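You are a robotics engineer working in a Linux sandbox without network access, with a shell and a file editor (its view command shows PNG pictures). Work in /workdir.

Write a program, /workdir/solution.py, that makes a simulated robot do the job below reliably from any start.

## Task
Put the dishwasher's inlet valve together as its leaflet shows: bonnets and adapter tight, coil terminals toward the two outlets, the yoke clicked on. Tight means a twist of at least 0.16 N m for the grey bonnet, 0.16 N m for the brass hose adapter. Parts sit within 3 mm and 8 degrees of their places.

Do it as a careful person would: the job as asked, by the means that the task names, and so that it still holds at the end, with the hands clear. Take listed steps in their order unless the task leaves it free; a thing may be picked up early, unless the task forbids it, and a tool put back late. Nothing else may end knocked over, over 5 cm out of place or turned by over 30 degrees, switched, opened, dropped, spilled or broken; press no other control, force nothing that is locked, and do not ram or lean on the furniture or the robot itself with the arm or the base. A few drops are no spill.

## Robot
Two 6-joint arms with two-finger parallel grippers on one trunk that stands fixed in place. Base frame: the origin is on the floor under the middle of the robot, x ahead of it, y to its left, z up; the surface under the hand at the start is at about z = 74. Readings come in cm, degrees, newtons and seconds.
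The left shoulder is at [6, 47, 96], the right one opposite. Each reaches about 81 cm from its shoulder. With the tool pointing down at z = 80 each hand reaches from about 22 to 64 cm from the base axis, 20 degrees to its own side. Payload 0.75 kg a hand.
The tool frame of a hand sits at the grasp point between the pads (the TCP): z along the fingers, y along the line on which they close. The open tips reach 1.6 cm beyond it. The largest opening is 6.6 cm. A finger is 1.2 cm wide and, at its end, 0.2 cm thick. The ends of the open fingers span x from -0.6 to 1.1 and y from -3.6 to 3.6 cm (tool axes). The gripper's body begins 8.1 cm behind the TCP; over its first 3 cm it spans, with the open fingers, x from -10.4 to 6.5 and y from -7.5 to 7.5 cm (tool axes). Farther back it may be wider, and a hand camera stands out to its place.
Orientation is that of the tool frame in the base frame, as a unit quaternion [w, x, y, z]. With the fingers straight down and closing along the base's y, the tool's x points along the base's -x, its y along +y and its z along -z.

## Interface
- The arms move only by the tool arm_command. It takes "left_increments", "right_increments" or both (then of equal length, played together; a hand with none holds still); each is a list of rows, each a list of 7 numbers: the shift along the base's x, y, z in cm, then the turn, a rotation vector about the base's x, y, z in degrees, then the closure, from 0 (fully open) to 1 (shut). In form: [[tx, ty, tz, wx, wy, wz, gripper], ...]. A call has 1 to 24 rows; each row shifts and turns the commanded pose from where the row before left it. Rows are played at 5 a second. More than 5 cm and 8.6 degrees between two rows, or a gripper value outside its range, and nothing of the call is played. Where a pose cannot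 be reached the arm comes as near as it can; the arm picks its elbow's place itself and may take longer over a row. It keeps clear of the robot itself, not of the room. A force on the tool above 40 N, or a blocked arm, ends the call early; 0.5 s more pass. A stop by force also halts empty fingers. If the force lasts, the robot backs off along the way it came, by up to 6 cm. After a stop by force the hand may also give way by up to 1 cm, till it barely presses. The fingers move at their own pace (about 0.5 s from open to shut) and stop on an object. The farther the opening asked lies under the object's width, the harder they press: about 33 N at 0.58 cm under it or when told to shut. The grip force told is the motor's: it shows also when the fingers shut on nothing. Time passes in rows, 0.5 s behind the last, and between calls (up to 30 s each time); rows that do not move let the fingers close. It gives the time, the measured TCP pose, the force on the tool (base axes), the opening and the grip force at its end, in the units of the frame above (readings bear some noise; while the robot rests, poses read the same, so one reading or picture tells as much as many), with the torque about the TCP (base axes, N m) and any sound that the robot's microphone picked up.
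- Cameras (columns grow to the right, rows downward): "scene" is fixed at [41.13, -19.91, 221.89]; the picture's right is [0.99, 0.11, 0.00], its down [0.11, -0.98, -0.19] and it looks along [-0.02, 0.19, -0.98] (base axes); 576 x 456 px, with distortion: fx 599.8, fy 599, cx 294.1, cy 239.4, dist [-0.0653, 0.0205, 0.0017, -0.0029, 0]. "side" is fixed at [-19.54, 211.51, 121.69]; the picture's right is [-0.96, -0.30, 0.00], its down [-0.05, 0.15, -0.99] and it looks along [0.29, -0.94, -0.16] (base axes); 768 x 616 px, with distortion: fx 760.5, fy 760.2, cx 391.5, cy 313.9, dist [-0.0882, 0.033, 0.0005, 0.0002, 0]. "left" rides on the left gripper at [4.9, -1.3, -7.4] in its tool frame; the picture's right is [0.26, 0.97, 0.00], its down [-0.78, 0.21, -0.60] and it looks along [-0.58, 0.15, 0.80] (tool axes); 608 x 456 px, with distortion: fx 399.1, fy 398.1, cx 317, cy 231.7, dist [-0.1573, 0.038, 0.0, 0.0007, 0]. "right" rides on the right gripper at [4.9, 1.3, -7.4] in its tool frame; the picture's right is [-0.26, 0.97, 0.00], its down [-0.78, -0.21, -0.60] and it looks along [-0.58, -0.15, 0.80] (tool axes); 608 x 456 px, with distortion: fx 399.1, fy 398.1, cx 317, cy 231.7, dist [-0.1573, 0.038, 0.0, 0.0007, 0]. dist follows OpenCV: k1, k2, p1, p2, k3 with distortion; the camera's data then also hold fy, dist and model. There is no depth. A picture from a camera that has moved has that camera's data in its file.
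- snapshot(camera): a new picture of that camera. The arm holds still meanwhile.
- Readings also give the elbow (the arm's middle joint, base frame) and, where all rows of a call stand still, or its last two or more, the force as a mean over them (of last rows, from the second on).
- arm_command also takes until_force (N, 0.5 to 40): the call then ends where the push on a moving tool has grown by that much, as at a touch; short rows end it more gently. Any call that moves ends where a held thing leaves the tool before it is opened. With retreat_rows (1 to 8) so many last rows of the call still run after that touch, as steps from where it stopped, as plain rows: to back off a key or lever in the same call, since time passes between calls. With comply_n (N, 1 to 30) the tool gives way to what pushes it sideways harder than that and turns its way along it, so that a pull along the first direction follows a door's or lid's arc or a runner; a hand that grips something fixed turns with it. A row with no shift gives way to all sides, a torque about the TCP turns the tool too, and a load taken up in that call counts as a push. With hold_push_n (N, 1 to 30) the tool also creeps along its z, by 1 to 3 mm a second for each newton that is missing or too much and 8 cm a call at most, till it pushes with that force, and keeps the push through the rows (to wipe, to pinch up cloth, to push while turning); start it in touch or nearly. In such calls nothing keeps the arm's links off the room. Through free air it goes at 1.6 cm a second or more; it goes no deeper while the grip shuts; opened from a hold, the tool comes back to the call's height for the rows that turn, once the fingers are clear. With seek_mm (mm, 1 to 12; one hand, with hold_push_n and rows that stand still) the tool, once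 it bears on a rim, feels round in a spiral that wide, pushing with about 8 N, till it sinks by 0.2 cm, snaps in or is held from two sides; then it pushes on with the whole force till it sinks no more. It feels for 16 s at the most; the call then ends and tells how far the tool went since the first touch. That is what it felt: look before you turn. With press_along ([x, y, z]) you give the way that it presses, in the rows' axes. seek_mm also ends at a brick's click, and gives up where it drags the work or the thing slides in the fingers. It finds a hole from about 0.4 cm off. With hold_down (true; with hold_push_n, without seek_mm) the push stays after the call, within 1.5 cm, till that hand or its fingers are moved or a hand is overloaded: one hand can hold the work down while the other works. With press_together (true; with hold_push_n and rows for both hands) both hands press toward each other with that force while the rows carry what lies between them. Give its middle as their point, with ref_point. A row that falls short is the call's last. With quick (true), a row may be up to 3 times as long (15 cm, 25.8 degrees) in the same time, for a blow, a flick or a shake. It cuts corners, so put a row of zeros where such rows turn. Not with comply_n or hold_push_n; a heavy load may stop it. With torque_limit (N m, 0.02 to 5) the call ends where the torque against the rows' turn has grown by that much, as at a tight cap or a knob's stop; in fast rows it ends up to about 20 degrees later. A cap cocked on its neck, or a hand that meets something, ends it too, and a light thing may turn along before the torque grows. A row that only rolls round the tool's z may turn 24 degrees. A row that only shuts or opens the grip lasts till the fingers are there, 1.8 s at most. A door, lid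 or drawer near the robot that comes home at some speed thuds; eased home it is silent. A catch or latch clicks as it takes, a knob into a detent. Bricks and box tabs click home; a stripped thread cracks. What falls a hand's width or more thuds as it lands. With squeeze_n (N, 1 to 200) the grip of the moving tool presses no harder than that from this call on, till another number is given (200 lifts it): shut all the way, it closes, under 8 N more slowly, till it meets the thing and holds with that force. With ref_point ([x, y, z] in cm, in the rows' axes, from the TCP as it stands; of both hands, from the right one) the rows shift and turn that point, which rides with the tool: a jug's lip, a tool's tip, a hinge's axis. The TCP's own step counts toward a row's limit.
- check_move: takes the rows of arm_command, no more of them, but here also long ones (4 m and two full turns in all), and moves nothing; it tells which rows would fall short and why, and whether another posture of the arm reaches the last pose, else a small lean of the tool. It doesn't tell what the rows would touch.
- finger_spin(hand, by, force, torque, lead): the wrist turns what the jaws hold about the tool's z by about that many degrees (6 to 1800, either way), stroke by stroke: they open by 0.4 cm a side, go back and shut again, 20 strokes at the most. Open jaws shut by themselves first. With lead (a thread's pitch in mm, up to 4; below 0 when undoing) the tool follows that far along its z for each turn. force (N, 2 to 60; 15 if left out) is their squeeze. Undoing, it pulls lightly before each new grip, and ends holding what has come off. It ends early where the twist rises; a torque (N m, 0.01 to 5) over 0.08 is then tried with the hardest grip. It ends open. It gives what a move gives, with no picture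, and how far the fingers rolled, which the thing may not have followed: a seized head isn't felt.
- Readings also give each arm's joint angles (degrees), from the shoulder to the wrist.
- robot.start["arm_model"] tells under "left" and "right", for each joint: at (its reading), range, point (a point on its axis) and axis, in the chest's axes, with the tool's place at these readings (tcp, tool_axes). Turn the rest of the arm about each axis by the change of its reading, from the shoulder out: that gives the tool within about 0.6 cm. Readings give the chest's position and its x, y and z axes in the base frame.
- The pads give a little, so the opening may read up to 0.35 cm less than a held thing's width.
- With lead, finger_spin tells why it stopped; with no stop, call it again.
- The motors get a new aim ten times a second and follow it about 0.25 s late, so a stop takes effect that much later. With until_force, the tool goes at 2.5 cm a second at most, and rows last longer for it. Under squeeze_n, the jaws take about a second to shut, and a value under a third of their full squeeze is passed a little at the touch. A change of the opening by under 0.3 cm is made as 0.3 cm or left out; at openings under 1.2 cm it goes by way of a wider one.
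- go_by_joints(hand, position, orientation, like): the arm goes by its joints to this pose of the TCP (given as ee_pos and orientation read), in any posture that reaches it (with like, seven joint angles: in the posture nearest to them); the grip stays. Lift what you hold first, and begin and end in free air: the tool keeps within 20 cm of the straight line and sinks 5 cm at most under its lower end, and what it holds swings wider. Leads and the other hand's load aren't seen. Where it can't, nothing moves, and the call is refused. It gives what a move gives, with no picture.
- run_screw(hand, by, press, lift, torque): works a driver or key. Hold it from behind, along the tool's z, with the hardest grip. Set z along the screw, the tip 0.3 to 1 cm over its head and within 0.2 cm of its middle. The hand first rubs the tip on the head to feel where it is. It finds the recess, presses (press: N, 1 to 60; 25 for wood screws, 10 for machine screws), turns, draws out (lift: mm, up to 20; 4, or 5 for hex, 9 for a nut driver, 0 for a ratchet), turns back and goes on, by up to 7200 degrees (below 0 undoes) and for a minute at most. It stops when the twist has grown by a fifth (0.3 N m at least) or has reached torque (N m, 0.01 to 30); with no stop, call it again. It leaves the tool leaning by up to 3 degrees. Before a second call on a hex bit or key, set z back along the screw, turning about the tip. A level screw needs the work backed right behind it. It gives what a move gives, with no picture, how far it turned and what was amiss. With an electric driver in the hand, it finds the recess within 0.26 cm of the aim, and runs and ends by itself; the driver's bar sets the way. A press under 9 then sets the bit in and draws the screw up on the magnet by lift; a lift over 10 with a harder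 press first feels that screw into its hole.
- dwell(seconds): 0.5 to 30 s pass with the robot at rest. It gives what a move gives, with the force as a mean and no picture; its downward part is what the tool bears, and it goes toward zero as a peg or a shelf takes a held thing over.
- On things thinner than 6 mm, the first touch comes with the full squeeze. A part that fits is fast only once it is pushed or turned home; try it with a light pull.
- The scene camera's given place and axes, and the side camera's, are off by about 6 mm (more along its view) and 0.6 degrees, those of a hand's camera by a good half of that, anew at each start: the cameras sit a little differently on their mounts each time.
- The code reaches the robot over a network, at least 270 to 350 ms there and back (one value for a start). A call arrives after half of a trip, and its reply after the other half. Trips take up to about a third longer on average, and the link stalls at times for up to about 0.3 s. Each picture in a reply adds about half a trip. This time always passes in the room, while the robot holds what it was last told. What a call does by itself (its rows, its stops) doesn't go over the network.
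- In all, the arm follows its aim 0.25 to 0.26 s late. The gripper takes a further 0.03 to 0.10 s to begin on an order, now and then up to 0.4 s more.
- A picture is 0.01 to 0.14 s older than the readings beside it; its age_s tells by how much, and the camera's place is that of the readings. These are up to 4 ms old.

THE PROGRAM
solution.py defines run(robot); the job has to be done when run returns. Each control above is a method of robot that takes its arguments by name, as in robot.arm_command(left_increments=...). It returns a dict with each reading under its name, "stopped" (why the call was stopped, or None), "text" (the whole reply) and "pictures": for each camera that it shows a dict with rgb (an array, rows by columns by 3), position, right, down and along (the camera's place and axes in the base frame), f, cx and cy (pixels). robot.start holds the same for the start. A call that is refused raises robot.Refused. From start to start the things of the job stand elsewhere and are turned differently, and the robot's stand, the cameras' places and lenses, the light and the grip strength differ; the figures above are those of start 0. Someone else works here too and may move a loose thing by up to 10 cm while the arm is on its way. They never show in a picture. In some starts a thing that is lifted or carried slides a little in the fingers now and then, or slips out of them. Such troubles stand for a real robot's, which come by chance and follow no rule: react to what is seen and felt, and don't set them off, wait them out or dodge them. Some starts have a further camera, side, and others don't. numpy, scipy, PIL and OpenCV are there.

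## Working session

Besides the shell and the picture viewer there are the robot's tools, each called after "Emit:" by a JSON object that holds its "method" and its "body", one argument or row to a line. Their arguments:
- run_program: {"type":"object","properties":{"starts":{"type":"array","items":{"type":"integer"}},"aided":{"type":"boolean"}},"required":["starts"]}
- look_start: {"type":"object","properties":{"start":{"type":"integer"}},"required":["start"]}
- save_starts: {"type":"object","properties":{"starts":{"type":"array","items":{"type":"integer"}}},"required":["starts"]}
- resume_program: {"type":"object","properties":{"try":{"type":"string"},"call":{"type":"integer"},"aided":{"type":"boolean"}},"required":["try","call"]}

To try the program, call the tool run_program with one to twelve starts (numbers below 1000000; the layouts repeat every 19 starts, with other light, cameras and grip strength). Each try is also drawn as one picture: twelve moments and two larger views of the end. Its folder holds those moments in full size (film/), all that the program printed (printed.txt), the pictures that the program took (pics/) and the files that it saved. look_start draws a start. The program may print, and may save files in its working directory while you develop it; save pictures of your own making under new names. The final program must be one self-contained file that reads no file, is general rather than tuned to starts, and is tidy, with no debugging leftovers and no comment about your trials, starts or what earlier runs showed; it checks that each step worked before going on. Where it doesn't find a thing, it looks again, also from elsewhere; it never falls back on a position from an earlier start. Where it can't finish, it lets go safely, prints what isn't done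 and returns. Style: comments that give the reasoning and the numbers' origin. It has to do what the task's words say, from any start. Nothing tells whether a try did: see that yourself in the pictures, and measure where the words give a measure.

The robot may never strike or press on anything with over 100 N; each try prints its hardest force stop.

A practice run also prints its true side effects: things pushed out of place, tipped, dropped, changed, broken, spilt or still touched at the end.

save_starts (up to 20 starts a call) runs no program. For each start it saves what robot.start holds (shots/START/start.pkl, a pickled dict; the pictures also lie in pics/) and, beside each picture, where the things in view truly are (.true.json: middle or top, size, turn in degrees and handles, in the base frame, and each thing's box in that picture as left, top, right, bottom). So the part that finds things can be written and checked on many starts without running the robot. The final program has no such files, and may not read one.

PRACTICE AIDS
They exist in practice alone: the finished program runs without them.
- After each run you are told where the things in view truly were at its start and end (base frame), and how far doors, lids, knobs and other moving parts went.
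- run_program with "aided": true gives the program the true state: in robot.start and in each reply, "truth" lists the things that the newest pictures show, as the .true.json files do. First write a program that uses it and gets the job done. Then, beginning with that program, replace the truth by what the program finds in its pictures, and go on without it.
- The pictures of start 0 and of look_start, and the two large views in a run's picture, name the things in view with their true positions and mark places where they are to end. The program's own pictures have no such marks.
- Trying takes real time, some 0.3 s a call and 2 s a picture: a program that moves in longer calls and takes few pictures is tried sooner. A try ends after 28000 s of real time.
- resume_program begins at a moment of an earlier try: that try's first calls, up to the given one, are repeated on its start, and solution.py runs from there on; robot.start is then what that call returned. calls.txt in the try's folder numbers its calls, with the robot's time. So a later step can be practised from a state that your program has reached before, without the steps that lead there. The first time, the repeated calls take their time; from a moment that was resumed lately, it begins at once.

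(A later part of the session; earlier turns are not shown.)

```bash
cd /workdir; cat src/f_arm.py src/g_bench.py
```

```text
SHOULDERS = {"left": (6.0, 47.0, 96.0), "right": (6.0, -47.0, 96.0)}
# The hand cameras as the robot reports them in the tool frame (shift, rotation vector).
MOUNTS = {"left": (4.87, -1.28, -7.38, -31.17, -23.98, 72.45), "right": (4.86, 1.28, -7.32, -25.69, -33.34, 100.85)}
WIDEST = 6.6
TIP = 1.69  # the fingertips' z in the tool frame
# Friction keeps each moving joint PLAY degrees behind its command, and gravity adds SAG.
PLAY, SAG = np.array([0.3, 0.9, 0.35, 0.12, 0.15, 0.2]), np.array([0, 0.7, 0.5, 0, -0.2, 0])
STROKE = 3.0  # well over the 1.8 cm within which friction holds the hand at its height


class Trouble(Exception):
    """A step didn't go as planned; the job looks around and plans anew."""


def finger_section(side, width, depth):
    """A finger's cross-section (x0, x1, y0, y1, z) at a depth behind its tip; it tapers toward the tip."""
    return (-0.12 - 0.36 * depth, 0.86 + 0.2 * depth,
            side * (width / 2 + 0.012 + 0.1 * depth), side * (width / 2 + 0.23 + 0.425 * depth), TIP - depth)


def finger_shape(width):
    shape = Shape()
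    for side in (-1, 1):
        near, far = finger_section(side, width, 0), finger_section(side, width, 9)
        shape.frustum(near, far)
        shape.line((0.05, near[2], TIP), (0.65, near[2], TIP), weight=4)
        for corner, depth in (((1, 3, 4), 2.2), ((0, 2, 4), 3.5)):
            shape.line(np.take(finger_section(side, width, 0.15), corner),
                       np.take(finger_section(side, width, depth), corner))
    return shape.done()


def box_points(low, high):
    grid = np.stack(np.meshgrid(*(np.linspace(a, b, int((b - a) / 1.7) + 2) for a, b in zip(low, high))), -1)
    grid = grid.reshape(-1, 3)
    return grid[np.sum((grid == low) | (grid == high), 1) + (grid[:, 2] == high[2]) > 1]


# The finger rail, the two camera mounts and the wrist, as the other hand's camera shows them, with 4 mm to spare.
HAND_BOXES = (((-3.0, -7.9, -12.5), (3.0, 7.9, -7.7)), ((3.0, -2.9, -9.5), (6.9, 2.9, -6.7)),
              ((-10.8, -3.5, -15), (-3.0, 3.5, -9.9)), ((-3.5, -3.5, -23), (3.5, 3.5, -17)))
HAND_POINTS = np.concatenate([box_points(low, high) for low, high in HAND_BOXES])


@functools.lru_cache(maxsize=200)
def hand_points(width):
    """Points all over the hand, to keep it clear of things."""
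    points = []
    for side in (-1, 1):
        for depth in (0, 0.4, 0.8, 1.3, 1.9, 2.6, 3.5, 4.6, 6, 7.5, 9):
            x0, x1, y0, y1, z = finger_section(side, width, depth)
            points += [(x, y, z) for x in np.linspace(x0, x1, 3 + (depth > 2)) for y in (y0, (y0 + y1) / 2, y1)]
    return np.r_[points, HAND_POINTS]


class Arm:
    """Moves one arm. All poses given to it are true ones; the filter's model turns them into readings."""

    def __init__(self, robot, name, belief):
        self.robot, self.name = robot, name
        self.shoulder = np.array(SHOULDERS[name])
        self.tool = Tool(belief, self.shoulder)
        self.camera = Link(belief, self.tool, step(MOUNTS[name]), (0.4, 0.4, 0.4, 0.4, 0.4, 0.4))
        self.read(robot.start)
        self.command = self.joints.copy()  # the commanded pose, as joint angles
        self.bias = -SAG                   # command less reading, apart from the friction
        self.closure = 0.0
        self.held, self.held_width = None, 0.0

    @property
    def joints(self):
        return self.tool.joints

    @property
    def pose(self):
        return self.tool.pose

    def read(self, reply):
        w, x, y, z = reply[self.name + "_orientation"]
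        tool = pose(reply[self.name + "_ee_pos"], Rotation.from_quat([x, y, z, w]).as_matrix())
        self.tool.joints = joint_angles(self.shoulder, tool)
        self.width = reply[self.name + "_gripper_width"]
        self.force = np.array(reply[self.name + "_force"])
        self.torque = np.array(reply[self.name + "_wrist_torque"])
        self.reply = reply

    def snapshot(self):
        picture = Picture(self.robot.snapshot(camera=self.name)["pictures"][self.name])
        # The camera's place is a later reading than the last move's, and the arm creeps in between.
        self.tool.joints = joint_angles(self.shoulder, picture.given @ inv(step(MOUNTS[self.name])))
        return picture

    def play(self, rows, **options):
        """Plays rows of shifts and turns. Returns why it was stopped, or None."""
        rows = [[*map(float, row), self.closure] for row in rows]
        for first in range(0, len(rows), 24):
            self.read(self.robot.arm_command(**{self.name + "_increments": rows[first:first + 24]}, **options))
            if self.reply["stopped"] or "hold_push_n" in options:
                self.command = self.joints.copy()
            if self.held and self.closure == 1 and self.width < self.held_width - 0.45:
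                self.held.lost, self.held = True, None
                raise Trouble("a part slipped out of the fingers")
            if self.reply["stopped"]:
                return self.reply["stopped"]
        return None

    def send(self, commands):
        """Plays commanded joint angles, one row each, through free air or into a light touch."""
        tools = [joint_frames(self.shoulder, joints)[-1] for joints in [self.command, *commands]]
        rows = []
        for a, b in zip(tools, tools[1:]):
            move = np.r_[b[:3, 3] - a[:3, 3], rotvec(b @ inv(a))]
            parts = int(max(norm(move[:3]) / 4.9, norm(move[3:]) / 8.5)) + 1
            rows += [move / parts] * parts
        self.command = commands[-1]
        if self.play(rows):
            raise Trouble(f"the {self.name} arm was stopped: {self.reply['stopped']}")

    def go_by_joints(self, goal):
        """A move that also makes the commanded pose known, which the rows only ever change."""
        self.command = self.tool.joints_for(goal)
        tool = joint_frames(self.shoulder, self.command)[-1]
        x, y, z, w = Rotation.from_matrix(tool[:3, :3]).as_quat().tolist()
        self.read(self.robot.go_by_joints(hand=self.name, position=tool[:3, 3].tolist(), orientation=[w, x, y, z]))

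    def follow(self, path):
        """Follows a path of joint readings, leading each joint by its friction."""
        lead, last, commands = self.command - self.joints, self.joints, []
        for joints in path:
            share = np.clip(np.abs(joints - last) / 0.1, 0, 1)
            lead = lead + share * (self.bias + PLAY * np.sign(joints - last) - lead)
            commands.append(joints + lead)
            last = joints
        moved = np.abs(path[-1] - [self.joints, *path][-min(4, len(path) + 1)]) > 0.4
        self.send(commands + commands[-1:] * 2)
        self.bias = self.bias + 0.5 * moved * (path[-1] - self.joints)

    def paced(self, corners, pace):
        """Rows along straight joint-space legs, at most `pace` cm or twice as many degrees apart, eased at the ends."""
        dense = np.array([corners[0], *(q for a, b in zip(corners, corners[1:]) for q in np.linspace(a, b, 13)[1:])])
        tools = [joint_frames(self.shoulder, joints)[-1] for joints in dense]
        moves = [six(inv(a) @ b) for a, b in zip(tools, tools[1:])]
        length = np.cumsum([0, *(max(norm(m[:3]), norm(m[3:]) / 2) + 1e-6 for m in moves)])
        count = int(length[-1] / pace) + 1
        strides = np.r_[0.4, np.ones(count), 0.5, 0.2] if count > 2 else np.ones(count)
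        marks = np.cumsum(strides) / strides.sum() * length[-1]
        return np.stack([np.interp(marks, length, column) for column in dense.T], 1)

    def slide(self, goal, pace=1.0):
        """Moves along a straight line."""
        start = self.pose
        move, spin = goal[:3, 3] - start[:3, 3], rotvec(goal @ inv(start))
        count = int(max(norm(move) / pace, norm(spin) / (5 * pace))) + 1
        tools = [pose(start[:3, 3] + s * move, rot(s * spin) @ start[:3, :3]) for s in np.arange(1, count + 1) / count]
        self.follow(np.clip(self.tool.joints_for(np.array(tools)), JOINT_LOW - 6, JOINT_HIGH + 3))

    def lift(self, height):
        self.slide(shift(z=height) @ self.pose, 0.8)

    def stroke(self, depth=0.0, change=0.0, sway=False):
        """Rises and comes straight down again, to `depth` under the commanded pose with a `change` of its joints.

        The waist has no part in a plumb stroke, so friction holds it; `sway` shakes it loose at the top.
        """
        end = joint_frames(self.shoulder, self.command + change)[-1]
        swing_by = [-1.1, -1.1, -0.5, 0.0, 0.2, 0.2] if sway else [0.0]
        heights = [STROKE] * len(swing_by) + [*np.arange(0.2 - depth, STROKE - 0.1, 0.4)[::-1], *[-depth] * 3]
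        commands = joint_angles(self.shoulder, np.array([shift(z=height) @ end for height in heights]))
        rise = np.linspace(self.command, commands[0], 4)[1:]
        commands[:len(swing_by), 0] += swing_by
        self.send([*rise, *commands])

    def correction(self, goal, turning=False):
        """The change of the joints that takes the tool to a pose, or only to its position."""
        return self.tool.joints_for(goal if turning else pose(goal[:3, 3], self.pose[:3, :3])) - self.joints

    def aim(self, goal, tolerance):
        """Rehearses a stroke until it ends on a pose.

        Friction makes single nudges jump by millimetres, but the same stroke ends within 0.3 mm each time.
        """
        for attempt in range(12):
            miss, askew = goal[:3, 3] - self.pose[:3, 3], norm(rotvec(goal @ inv(self.pose)))
            if attempt and norm(miss[:2]) < tolerance * (1 + attempt / 12) and abs(miss[2]) < 0.1 and askew < 1:
                return
            # From afar the stroke first stops short; close by, part of the miss is chance and is left alone.
            change = self.correction(shift(z=0.3 * (norm(miss) > 1)) @ goal, askew > 0.7)
            change *= 1.0 if norm(miss) > 0.15 else 0.6
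            aside = abs(np.radians(change[0])) * norm((goal[:3, 3] - self.shoulder)[:2])
            self.stroke(change=change, sway=aside > 0.7 * tolerance)

    def open(self, width):
        self.closure = float(np.clip(1 - width / WIDEST, 0, 1))
        self.play([np.zeros(6)])

    def shut(self, squeeze):
        self.closure = 1.0
        self.play([np.zeros(6)] * 2, squeeze_n=squeeze)
        self.held_width = self.width


# ----------------------------------------------------------------------------
# What stands on the bench, and keeping track of it
# ----------------------------------------------------------------------------
TABLE = 74.0
DOWN = turn(180 * Y)


class Thing(Link):
    def __init__(self, belief, kind, place, doubt=1.0):
        super().__init__(belief, None, place, np.zeros(6))
        self.kind, self.shape = kind, kind.shape
        self.put(place, doubt)

    def put(self, place, doubt):
        """Declares the thing to be resting on the table, within about `doubt` cm of a place."""
        self.reset(None, place, self.rest_sigma(doubt, place))
        self.lost = False

    def rest_sigma(self, doubt, place):
        spins = not self.kind.round or abs(place[2, 2]) < 0.9
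        return np.array([doubt, doubt, 0.01, 0.1, 0.1, min(doubt * 40 / self.kind.size, 8) if spins else 0.1])

    def slack(self):
        """How it is apt to stray unnoticed, in its parent's axes: in the hand, in the valve or on the table."""
        if isinstance(self.parent, Tool):
            return np.array([0.08, 0.01, 0.12, 0.5, 2.5, 0.5])
        if self.parent:
            return np.array([0.04, 0.04, 0.1, 1, 1, 0.1 if self.kind.round else 2])
        return self.rest_sigma(0.1, self.local)

    @property
    def middle(self):
        return apply(self.pose, self.kind.middle)


class Bench:
    def __init__(self, robot):
        self.belief = Belief()
        self.arms = {name: Arm(robot, name, self.belief) for name in SHOULDERS}
        self.things = []
        self.frontier = lambda points: np.full(len(points), np.inf)

    @property
    def present(self):
        return [thing for thing in self.things if not thing.lost]

    def in_front(self, arm, thing=None):
        """Shapes and places, in the camera's frame, of all that may hide a thing."""
        back = inv(arm.camera.pose)
        return [(finger_shape(arm.width), inv(arm.camera.local))] + [
            (other.shape, back @ other.pose) for other in self.present if other is not thing]

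    def measure(self, arm, picture, thing, slack):
        """Matches a thing near its expected place, allowing it to have strayed by `slack` (sigmas in its parent)."""
        place = self.belief.relation(thing, arm.camera)[0]
        cov = 2 * self.belief.spread(thing, arm.camera) + thing.in_own_axes(slack) + reading_noise(place)
        place, information, support, in_view = match(picture, thing.shape, place, cov, self.in_front(arm, thing))
        return place, np.linalg.solve(np.eye(6) + information @ reading_noise(place), information), support, in_view

    def check(self, arm, picture, thing):
        """Corrects a thing's place by a picture. True if it is there, False if it isn't, None if it can't be told."""
        slack = thing.slack()
        place, information, support, in_view = self.measure(arm, picture, thing, slack)
        if in_view < 0.2:
            return None
        if support < 0.62:
            wider = self.measure(arm, picture, thing, 5 * slack)
            if wider[2] > support + 0.12:
                place, information, support, in_view = wider
                slack = 3 * slack
        if support < 0.38:
            return None if in_view < 0.45 else False
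        if self.belief.surprise(thing, arm.camera, place, information) > 3.5:
            thing.loosen(2 * slack)
        self.belief.update(thing, arm.camera, place, information)
        return True

    def look(self, arm, *focus):
        """Takes a picture and corrects the places of some things by it; each has to be about where it should."""
        picture = arm.snapshot()
        for thing in focus:
            if self.check(arm, picture, thing) is False:
                thing.lost = thing is not arm.held
                raise Trouble(f"the {thing.kind.name} isn't where it should be")
        return picture

    def gap(self, points, ignore=()):
        """The least distance of some points from the leaflet and the things."""
        least = self.frontier(points).min()
        for thing in self.present:
            if thing not in ignore:
                local = apply(inv(thing.pose), points)
                local = local[np.linalg.norm(local, axis=1) < thing.kind.size + 3]
                if len(local):
                    least = min(least, thing.shape.distance(local).min())
        return least

    def clearance(self, tool, width, held=None):
        """The least distance of a hand, and of what it holds, from the table, the leaflet and the things."""
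        points = hand_points(round(float(width), 1))
        if held is not None:
            points = np.r_[points, apply(held.local, held.kind.points[::3])]
        points = apply(tool, points)
        return min(points[:, 2].min() - TABLE, self.gap(points, [held]))

    def route(self, arm, goal):
        """Corners of a path, in joint angles, over whatever stands between a hand and a pose; None if there is none."""
        start, last = arm.pose, arm.tool.joints_for(goal)
        if joint_room(last) < 0:
            return None
        ends = [(tool[:3, 3], self.clearance(tool, arm.width, arm.held)) for tool in (start, goal)]
        for rise, inward in ((0, 0), (1.5, 0), (3, 0), (5, 0), (5, 2), (8, 0), (8, 3), (12, 4), (17, 6), (12, 12)):
            # Drawing the hand in keeps it within reach and off the leaflet.
            over = [pose(rise * Z - inward * toward(heading(tool[:3, 3] - arm.shoulder))) @ tool
                    for tool in (start, goal)]
            corners = [arm.joints, *np.clip(arm.tool.joints_for(np.array(over)), JOINT_LOW, JOINT_HIGH), last]
            tools = (arm.tool.frames(joints)[-1] for joints in arm.paced(corners, 1.5))
            # 2 cm covers the sag of the arm; near its ends a path needn't be clearer than they are.
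            if all(self.clearance(tool, arm.width, arm.held)
                   >= min(2.0, *(gap - 0.2 + 0.3 * norm(tool[:2, 3] - end[:2]) for end, gap in ends)) for tool in tools):
                return corners
        return None

    def travel(self, arm, goal):
        corners = self.route(arm, goal)
        if corners is None:
            raise Trouble(f"the {arm.name} arm has no clear way")
        arm.follow(arm.paced(corners, 2.2 if arm.held else 3.2))
        # What the arm's model misses changes with its posture.
        arm.tool.base.loosen((0.01, 0.01, 0.01, 0.02, 0.02, 0.02))

    def use(self, arm):
        """Sends the other arm to its own side."""
        for other in self.arms.values():
            if other is not arm and norm((other.pose - parking(other))[:3, 3]) > 6:
                self.travel(other, parking(other))


def parking(arm):
    return pose(arm.shoulder * (0, 1.07, 0) + (32, 0, 102)) @ DOWN


def reading_noise(place):
    """Covariance that the unsteadiness of a camera's read pose (0.15 mm, 0.04 degrees) gives to a place seen."""
    carry = adjoint(inv(place))
    return carry @ np.diag(np.square([0.015] * 3 + [0.04] * 3)) @ carry.T
```

```bash
cd /workdir; cat src/i_plan.py src/j_job.py
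```

```text
# ----------------------------------------------------------------------------
# Choosing grasps and places to set things down
# ----------------------------------------------------------------------------
GAP = 1.2            # the open fingers are this much wider than the part
PLUMB_REACH = 55.0   # from a shoulder, with the fingers straight down and the elbow well bent
HAND_CORNERS = np.array([(x, y, high[2]) for low, high in HAND_BOXES for x in (low[0], high[0])
                         for y in (low[1], high[1])])


class Grasps:
    """All the ways to take one kind of part, as tool poses in the part's frame (but for its like turns)."""

    def __init__(self, kind):
        rows = []
        for number, (point, axis, width) in enumerate(kind.grips):
            closing = np.eye(4) if axis is None else pose(rotation=swing(Y, axis))
            for depth, pitch, flip in itertools.product((0.6, 0.35, 0.1), range(-180, 180, 15), (0, 180)):
                if flip and len(kind.spins) > 1:
                    continue
                # What is to be screwed is held on the roll axis; the rest in the middle of the fingertips.
                across = 0.05 if kind.screws and pitch == 0 else 0.33
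                tool = pose(point) @ closing @ turn(pitch * Y) @ DOWN @ turn(flip * Z) @ shift(-across, 0, depth - TIP)
                if kind.shape.distance(apply(tool, hand_points(width + 0.3))).min() > 0.03:
                    fits = number == 0 and abs(pitch) <= (0 if kind.screws else 45)
                    rows.append((tool, width, fits, 40 * (0.6 - depth) + 4 * number))
        self.tools, self.widths, self.fits, self.costs = map(np.array, zip(*rows))


grasps_of = functools.lru_cache(maxsize=None)(Grasps)


def pose_cost(arm, tools, widths, rise=6.0):
    """How awkward each of a stack of tool poses is; infinite where the arm or the table rules it out."""
    joints = arm.tool.joints_for(tools)
    room = np.minimum(joint_room(joints), joint_room(arm.tool.joints_for(shift(z=rise) @ tools)))
    up = tools[..., 2, :]
    tips = (up[..., 3] + TIP * up[..., 2] + np.minimum(-0.12 * up[..., 0], 0.86 * up[..., 0])
            - np.abs(up[..., 1]) * ((widths + GAP) / 2 + 0.23))
    body = up[..., 3] + (up[..., :3] @ HAND_CORNERS.T).min(-1)
    tilt = np.degrees(np.arccos(np.clip(-up[..., 2], -1, 1)))
    # The pads turn a part that they don't meet squarely, so the closing axis should be level.
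    cost = (tilt + 150 * np.abs(up[..., 1]) + 150 / (room.clip(min=0) + 2)
            + 0.04 * np.abs(joints[..., 5]) + 0.1 * np.abs(joints[..., 3]))
    return np.where((room > 1.5) & (tips > TABLE + 0.1) & (body > TABLE + 0.6) & (tilt < 60), cost, np.inf)


def cheapest(costs, limit=None):
    """Indices of the finite costs, cheapest first."""
    order = np.argsort(costs, axis=None)[:limit]
    return [np.unravel_index(i, costs.shape) for i in order[np.isfinite(costs.flat[order])]]


class Planner:
    def __init__(self, bench, body, worker):
        self.bench, self.body, self.worker = bench, body, worker
        self.reserved = []  # places that the body is going to pass
        # The mat is convex, so it is there wherever things stood around; 3 cm more stay within their footprints.
        spots = np.concatenate([apply(thing.pose, thing.kind.points)[:, :2] for thing in bench.present])
        self.mat = cv2.convexHull(spots.astype(np.float32))

    def on_mat(self, points):
        """How far within the known mat each point lies."""
        return np.array([cv2.pointPolygonTest(self.mat, (float(x), float(y)), True) for x, y, *_ in points])

    def hand_fits(self, tool, width, part, margin):
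        """Whether the open hand can come straight down to a pose without touching anything but the part."""
        points = apply(tool, hand_points(round(float(width), 1)))
        return self.bench.gap(np.concatenate([points + height * Z for height in (0, 0.8, 1.8, 3)]), [part]) > margin

    def pick_options(self, arm, part):
        """A function that gives, for the index of a grasp, its cheapest turn that is clear: (cost, tool in the part)."""
        grasps = grasps_of(part.kind)
        tools = part.kind.spins[:, None] @ grasps.tools
        costs = pose_cost(arm, part.pose @ tools, grasps.widths) + grasps.costs

        @functools.lru_cache(maxsize=None)
        def best(index):
            width = grasps.widths[index] + GAP
            for margin, extra in ((0.8, 0), (0.2, 25)):
                for spin, in cheapest(costs[:, index]):
                    tool = part.pose @ tools[spin, index]
                    raised = apply(inv(part.pose) @ shift(z=1.5) @ tool, hand_points(round(float(width), 1)))
                    if part.shape.distance(raised).min() > 0.2 and self.hand_fits(tool, width, part, margin):
                        return costs[spin, index] + extra, tools[spin, index]
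            return np.inf, None

        return costs.min(0), best

    def fit_option(self, arm, seat, part, grasp, width):
        """The best way to bring a part, held by a grasp, into its seat: (cost, its turn in the body)."""
        if seat.kind.screws and (angle_between(grasp[:3, 2], -Z) > 5 or norm(grasp[:2, 3]) > 0.45):
            return np.inf, None
        tools = self.body.pose @ shift(*seat.at, seat.free) @ part.kind.spins @ grasp
        costs = pose_cost(arm, tools, width, seat.gates[0] - seat.free + STROKE)
        if seat.kind.screws:
            # Screwing starts at the far end of the hand's roll.
            costs += np.where(arm is self.worker, 0.5 * np.abs(arm.tool.joints_for(tools)[:, 5] + 150), np.inf)
        for margin, extra in ((0.6, 0), (0.04, 10)):
            for spin, in cheapest(costs):
                if self.hand_fits(tools[spin], width + 1.0, part, margin):
                    return costs[spin] + extra, part.kind.spins[spin]
        return np.inf, None

    def elbow_room(self, spots, part):
        """How far each spot on the table is from all else."""
        points = np.c_[spots, np.full(len(spots), TABLE + 0.25)]
        others = [(thing.shape, thing.pose) for thing in self.bench.present if thing is not part]
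        others += [(BODY.shape, place) for place in self.reserved]
        return np.min([self.bench.frontier(points) - 3] + [shape.distance(apply(inv(place), points + height * Z))
                                                           for shape, place in others for height in (0, 1)], 0)

    def spots(self, part):
        """Free spots on the mat, and the cost of working from each."""
        x, y, width, height = cv2.boundingRect(self.mat)
        spots = np.mgrid[x:x + width:2.0, y:y + height:2.0].reshape(2, -1).T
        radius = np.linalg.norm(part.kind.points - part.kind.middle, axis=1).max()
        spots = spots[self.on_mat(spots) > 1]
        room, reach = self.elbow_room(spots, part) - radius, np.linalg.norm(spots - self.worker.shoulder[:2], axis=1)
        costs = (10 * (reach - PLUMB_REACH + 1).clip(min=0) + 5 * (34 - reach).clip(min=0) + 12 * (5 - room).clip(min=0)
                 + 0.7 * np.linalg.norm(spots - part.middle[:2], axis=1))
        return spots[room > 0.7], costs[room > 0.7]

    def place_option(self, arm, part, grasp, width, spots, spot_costs):
        """The most useful way to set down a part held by a grasp: (cost, pose to let go in, pose it comes to rest in)."""
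        kind, stances = part.kind, []
        for (rest, moves), spin in itertools.product(kind.rests, kind.spins[::max(len(kind.spins) // 2, 1)]):
            rest = rest @ spin
            for lean in {0} if moves else {0, kind.lean, -kind.lean}:
                stance = kind.standing(turn(lean * (rest @ grasp)[:3, 1]) @ pose(rotation=rest[:3, :3]))
                if (stance @ grasp)[2, 2] < -0.5 and abs((stance @ grasp)[2, 1]) < 0.2:
                    stances.append((stance, rest, 300 * moves + abs(lean), moves == 1))
        near = np.flatnonzero(np.linalg.norm(spots - arm.shoulder[:2], axis=1) < 72)
        near = near[np.argsort(spot_costs[near] + 2 * np.linalg.norm(spots[near] - arm.shoulder[:2], axis=1).clip(min=55))]
        near = near[:60]
        if not stances or not len(near):
            return np.inf, None, None
        frames = np.array([shift(*spot, TABLE) for spot in spots[near]])[:, None] @ RESTRICTOR.spins
        homeward = self.worker.shoulder[:2] - spots[near]
        costs = []
        for stance, _, cost, lying in stances:
            # A lying part is righted by a hand that leans in from its top, so that should face the shoulder.
            top = (frames @ stance)[..., :2, 2]
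            facing = np.sum(top * homeward[:, None], -1) / np.linalg.norm(homeward, axis=1)[:, None]
            costs.append(pose_cost(arm, frames @ stance @ grasp, width, 4.0) + cost + spot_costs[near, None]
                         + 100 * lying * (1 - facing))
        costs = np.array(costs)
        for index, spot, yaw in cheapest(costs, 300):
            stance, rest = (frames[spot, yaw] @ each for each in stances[index][:2])
            if self.hand_fits(stance @ grasp, width + GAP, part, 0.8):
                return costs[index, spot, yaw], stance, rest
        return np.inf, None, None

    def direct(self, parts, seat):
        """The best grasp from which one of the parts goes straight into the seat: (cost, arm, part, grasp, width)."""
        choice, grasps = (np.inf,), grasps_of(seat.kind)
        for arm, part in itertools.product(self.bench.arms.values(), parts):
            bounds, best = self.pick_options(arm, part)
            for index, in cheapest(np.where(grasps.fits, bounds, np.inf)):
                if bounds[index] < choice[0]:
                    cost = self.fit_option(arm, seat, part, grasps.tools[index], grasps.widths[index])[0]
                    if cost + bounds[index] < choice[0]:
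                        choice = min(choice, (cost + best(index)[0], arm, part, best(index)[1], grasps.widths[index]),
                                     key=lambda option: option[0])
        return choice

    def relay(self, parts):
        """The best grasp for moving one of the parts to a handier place or onto its foot; returns as `direct`."""
        choice = (np.inf,)
        for part in parts:
            grasps, spots = grasps_of(part.kind), self.spots(part)
            for arm in self.bench.arms.values():
                bounds, best = self.pick_options(arm, part)
                for index, in cheapest(bounds):
                    if bounds[index] < choice[0] and best(index)[0] < choice[0]:
                        cost = self.place_option(arm, part, grasps.tools[index], grasps.widths[index], *spots)[0]
                        choice = min(choice, (cost + best(index)[0], arm, part, best(index)[1], grasps.widths[index]),
                                     key=lambda option: option[0])
        return choice


# ----------------------------------------------------------------------------
# Handling parts
# ----------------------------------------------------------------------------
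def heard(arm, sound):
    return sound in arm.reply["text"].lower()


class Job:
    def __init__(self, bench):
        self.bench = bench
        self.steps = leaflet_steps()
        self.body = next(thing for thing in bench.things if thing.kind is BODY)
        self.worker = min(bench.arms.values(), key=lambda arm: norm(arm.shoulder - self.body.middle))
        self.planner = Planner(bench, self.body, self.worker)

    def descend(self, arm, goal, gate, tolerance, *focus):
        """Takes aim `gate` cm over the pose that `goal` gives, checks by eye, and comes down to it in one stroke."""
        for _ in range(4):
            arm.aim(shift(z=gate) @ goal(), tolerance)
            self.bench.look(arm, *focus)
            miss = (shift(z=gate) @ goal() - arm.pose)[:3, 3]
            if norm(miss[:2]) < 1.5 * tolerance and abs(miss[2]) < 0.3:
                break
        arm.stroke(gate - miss[2])
        return arm.pose[2, 3] - goal()[2, 3]

    def gate(self, tool, width, held=None):
        """The least height over a pose at which a hand that is still a little off touches nothing."""
        points = hand_points(round(float(width), 1))
        if held is not None:
            points = np.r_[points, apply(held.local, held.kind.points[::3])]
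        points = apply(tool, points)
        return next((height for height in np.arange(0.8, 5, 0.4) if self.bench.gap(points + height * Z, [held]) > 0.7), 5)

    def take(self, arm, part, grasp, width, squeeze):
        def goal():
            return part.pose @ grasp

        self.bench.use(arm)
        gate = self.gate(goal(), width)
        self.bench.travel(arm, shift(z=gate + STROKE) @ goal())
        arm.open(width + GAP)
        self.bench.look(arm, part)
        if self.descend(arm, goal, gate, 0.1, part) > 0.4:
            raise Trouble(f"the fingers didn't get down to the {part.kind.name}")
        arm.shut(squeeze)
        if not -0.45 < arm.width - width < 0.25:
            raise Trouble(f"the fingers didn't close squarely on the {part.kind.name}")
        if part.kind.round:
            # A round part's own turn is arbitrary: from here on its y is the closing axis, as in the grasps.
            part.local = part.local @ turn((heading(grasp[:3, 1]) - 90) * Z)
        part.attach(arm.tool)
        part.loosen((0.06, 0.3, 0.05, 2, 1, 2))
        arm.held = part
        self.centre_in_hand(arm, part, apply(grasp, (0.33, 0, TIP - 0.4)) * (0, 0, 1))

    def centre_in_hand(self, arm, part, point):
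        """The pads have centred the part between them and squared it up."""
        closing = part.local[1, :3]
        axis = np.round(closing) if abs(closing).max() > 0.9 else closing
        squared = pose(rotation=swing(part.local[:3, :3] @ axis, Y))
        pivot = apply(part.local, point)
        centred = pose(pivot * (1, 0, 1)) @ squared @ pose(-pivot) @ part.local
        information = np.zeros((6, 6))
        information[:3, :3] = np.outer(axis, axis) / 0.02 ** 2
        information[3:, 3:] = (np.eye(3) - np.outer(axis, axis)) / 0.7 ** 2
        self.bench.belief.update(part, arm.tool, centred, information)

    def let_go(self, arm, width):
        part, arm.held = arm.held, None
        part.attach(self.body if part is not self.body else None)
        arm.open(width)
        arm.lift(4.0)

    def set_down(self, arm):
        part, width = arm.held, arm.width + 0.1
        cost, stance, rest = self.planner.place_option(arm, part, inv(part.local), width, *self.planner.spots(part))
        if stance is None:
            raise Trouble(f"there is no room for the {part.kind.name}")

        def goal():
            return shift(z=-0.05) @ stance @ inv(part.local)

        gate = self.gate(goal(), width, part)
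        self.bench.travel(arm, shift(z=gate + STROKE) @ goal())
        self.bench.look(arm, part)
        self.descend(arm, goal, gate, 0.2, part)
        moved = (part.pose - stance)[:2, 3]
        self.let_go(arm, width + GAP)
        part.put(shift(*moved) @ rest, 0.4)
        self.bench.look(arm, part)

    def fit(self, arm, seat, spin):
        """Brings the held part into its seat, down to where it can be let go."""
        part, body = arm.held, self.body

        def tool_at(height):
            return body.pose @ shift(*seat.at, height) @ spin @ inv(part.local)

        self.bench.travel(arm, tool_at(seat.gates[0] + STROKE))
        self.bench.look(arm, body, part)
        for gate, end in zip(seat.gates, [*seat.gates[1:], seat.free]):
            short = self.descend(arm, lambda: tool_at(end), gate - end, 0.035 if end == seat.free else 0.1, body, part)
        body.loosen(body.rest_sigma(0.05, body.local))
        return short

    def roll(self, arm, angle, pace, press, limit):
        """Turns the held part on while pressing it down, so that friction on the mat holds the body against it."""
        count = int(np.ceil(abs(angle) / pace))
        axis = joint_frames(arm.shoulder, arm.joints)[-1][:3, 2]
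        rows = [np.zeros(6)] * 3 + [np.r_[0, 0, 0, axis * angle / count]] * count
        stopped = arm.play(rows, hold_push_n=press, torque_limit=limit)
        return stopped, float(arm.torque @ -axis)
```

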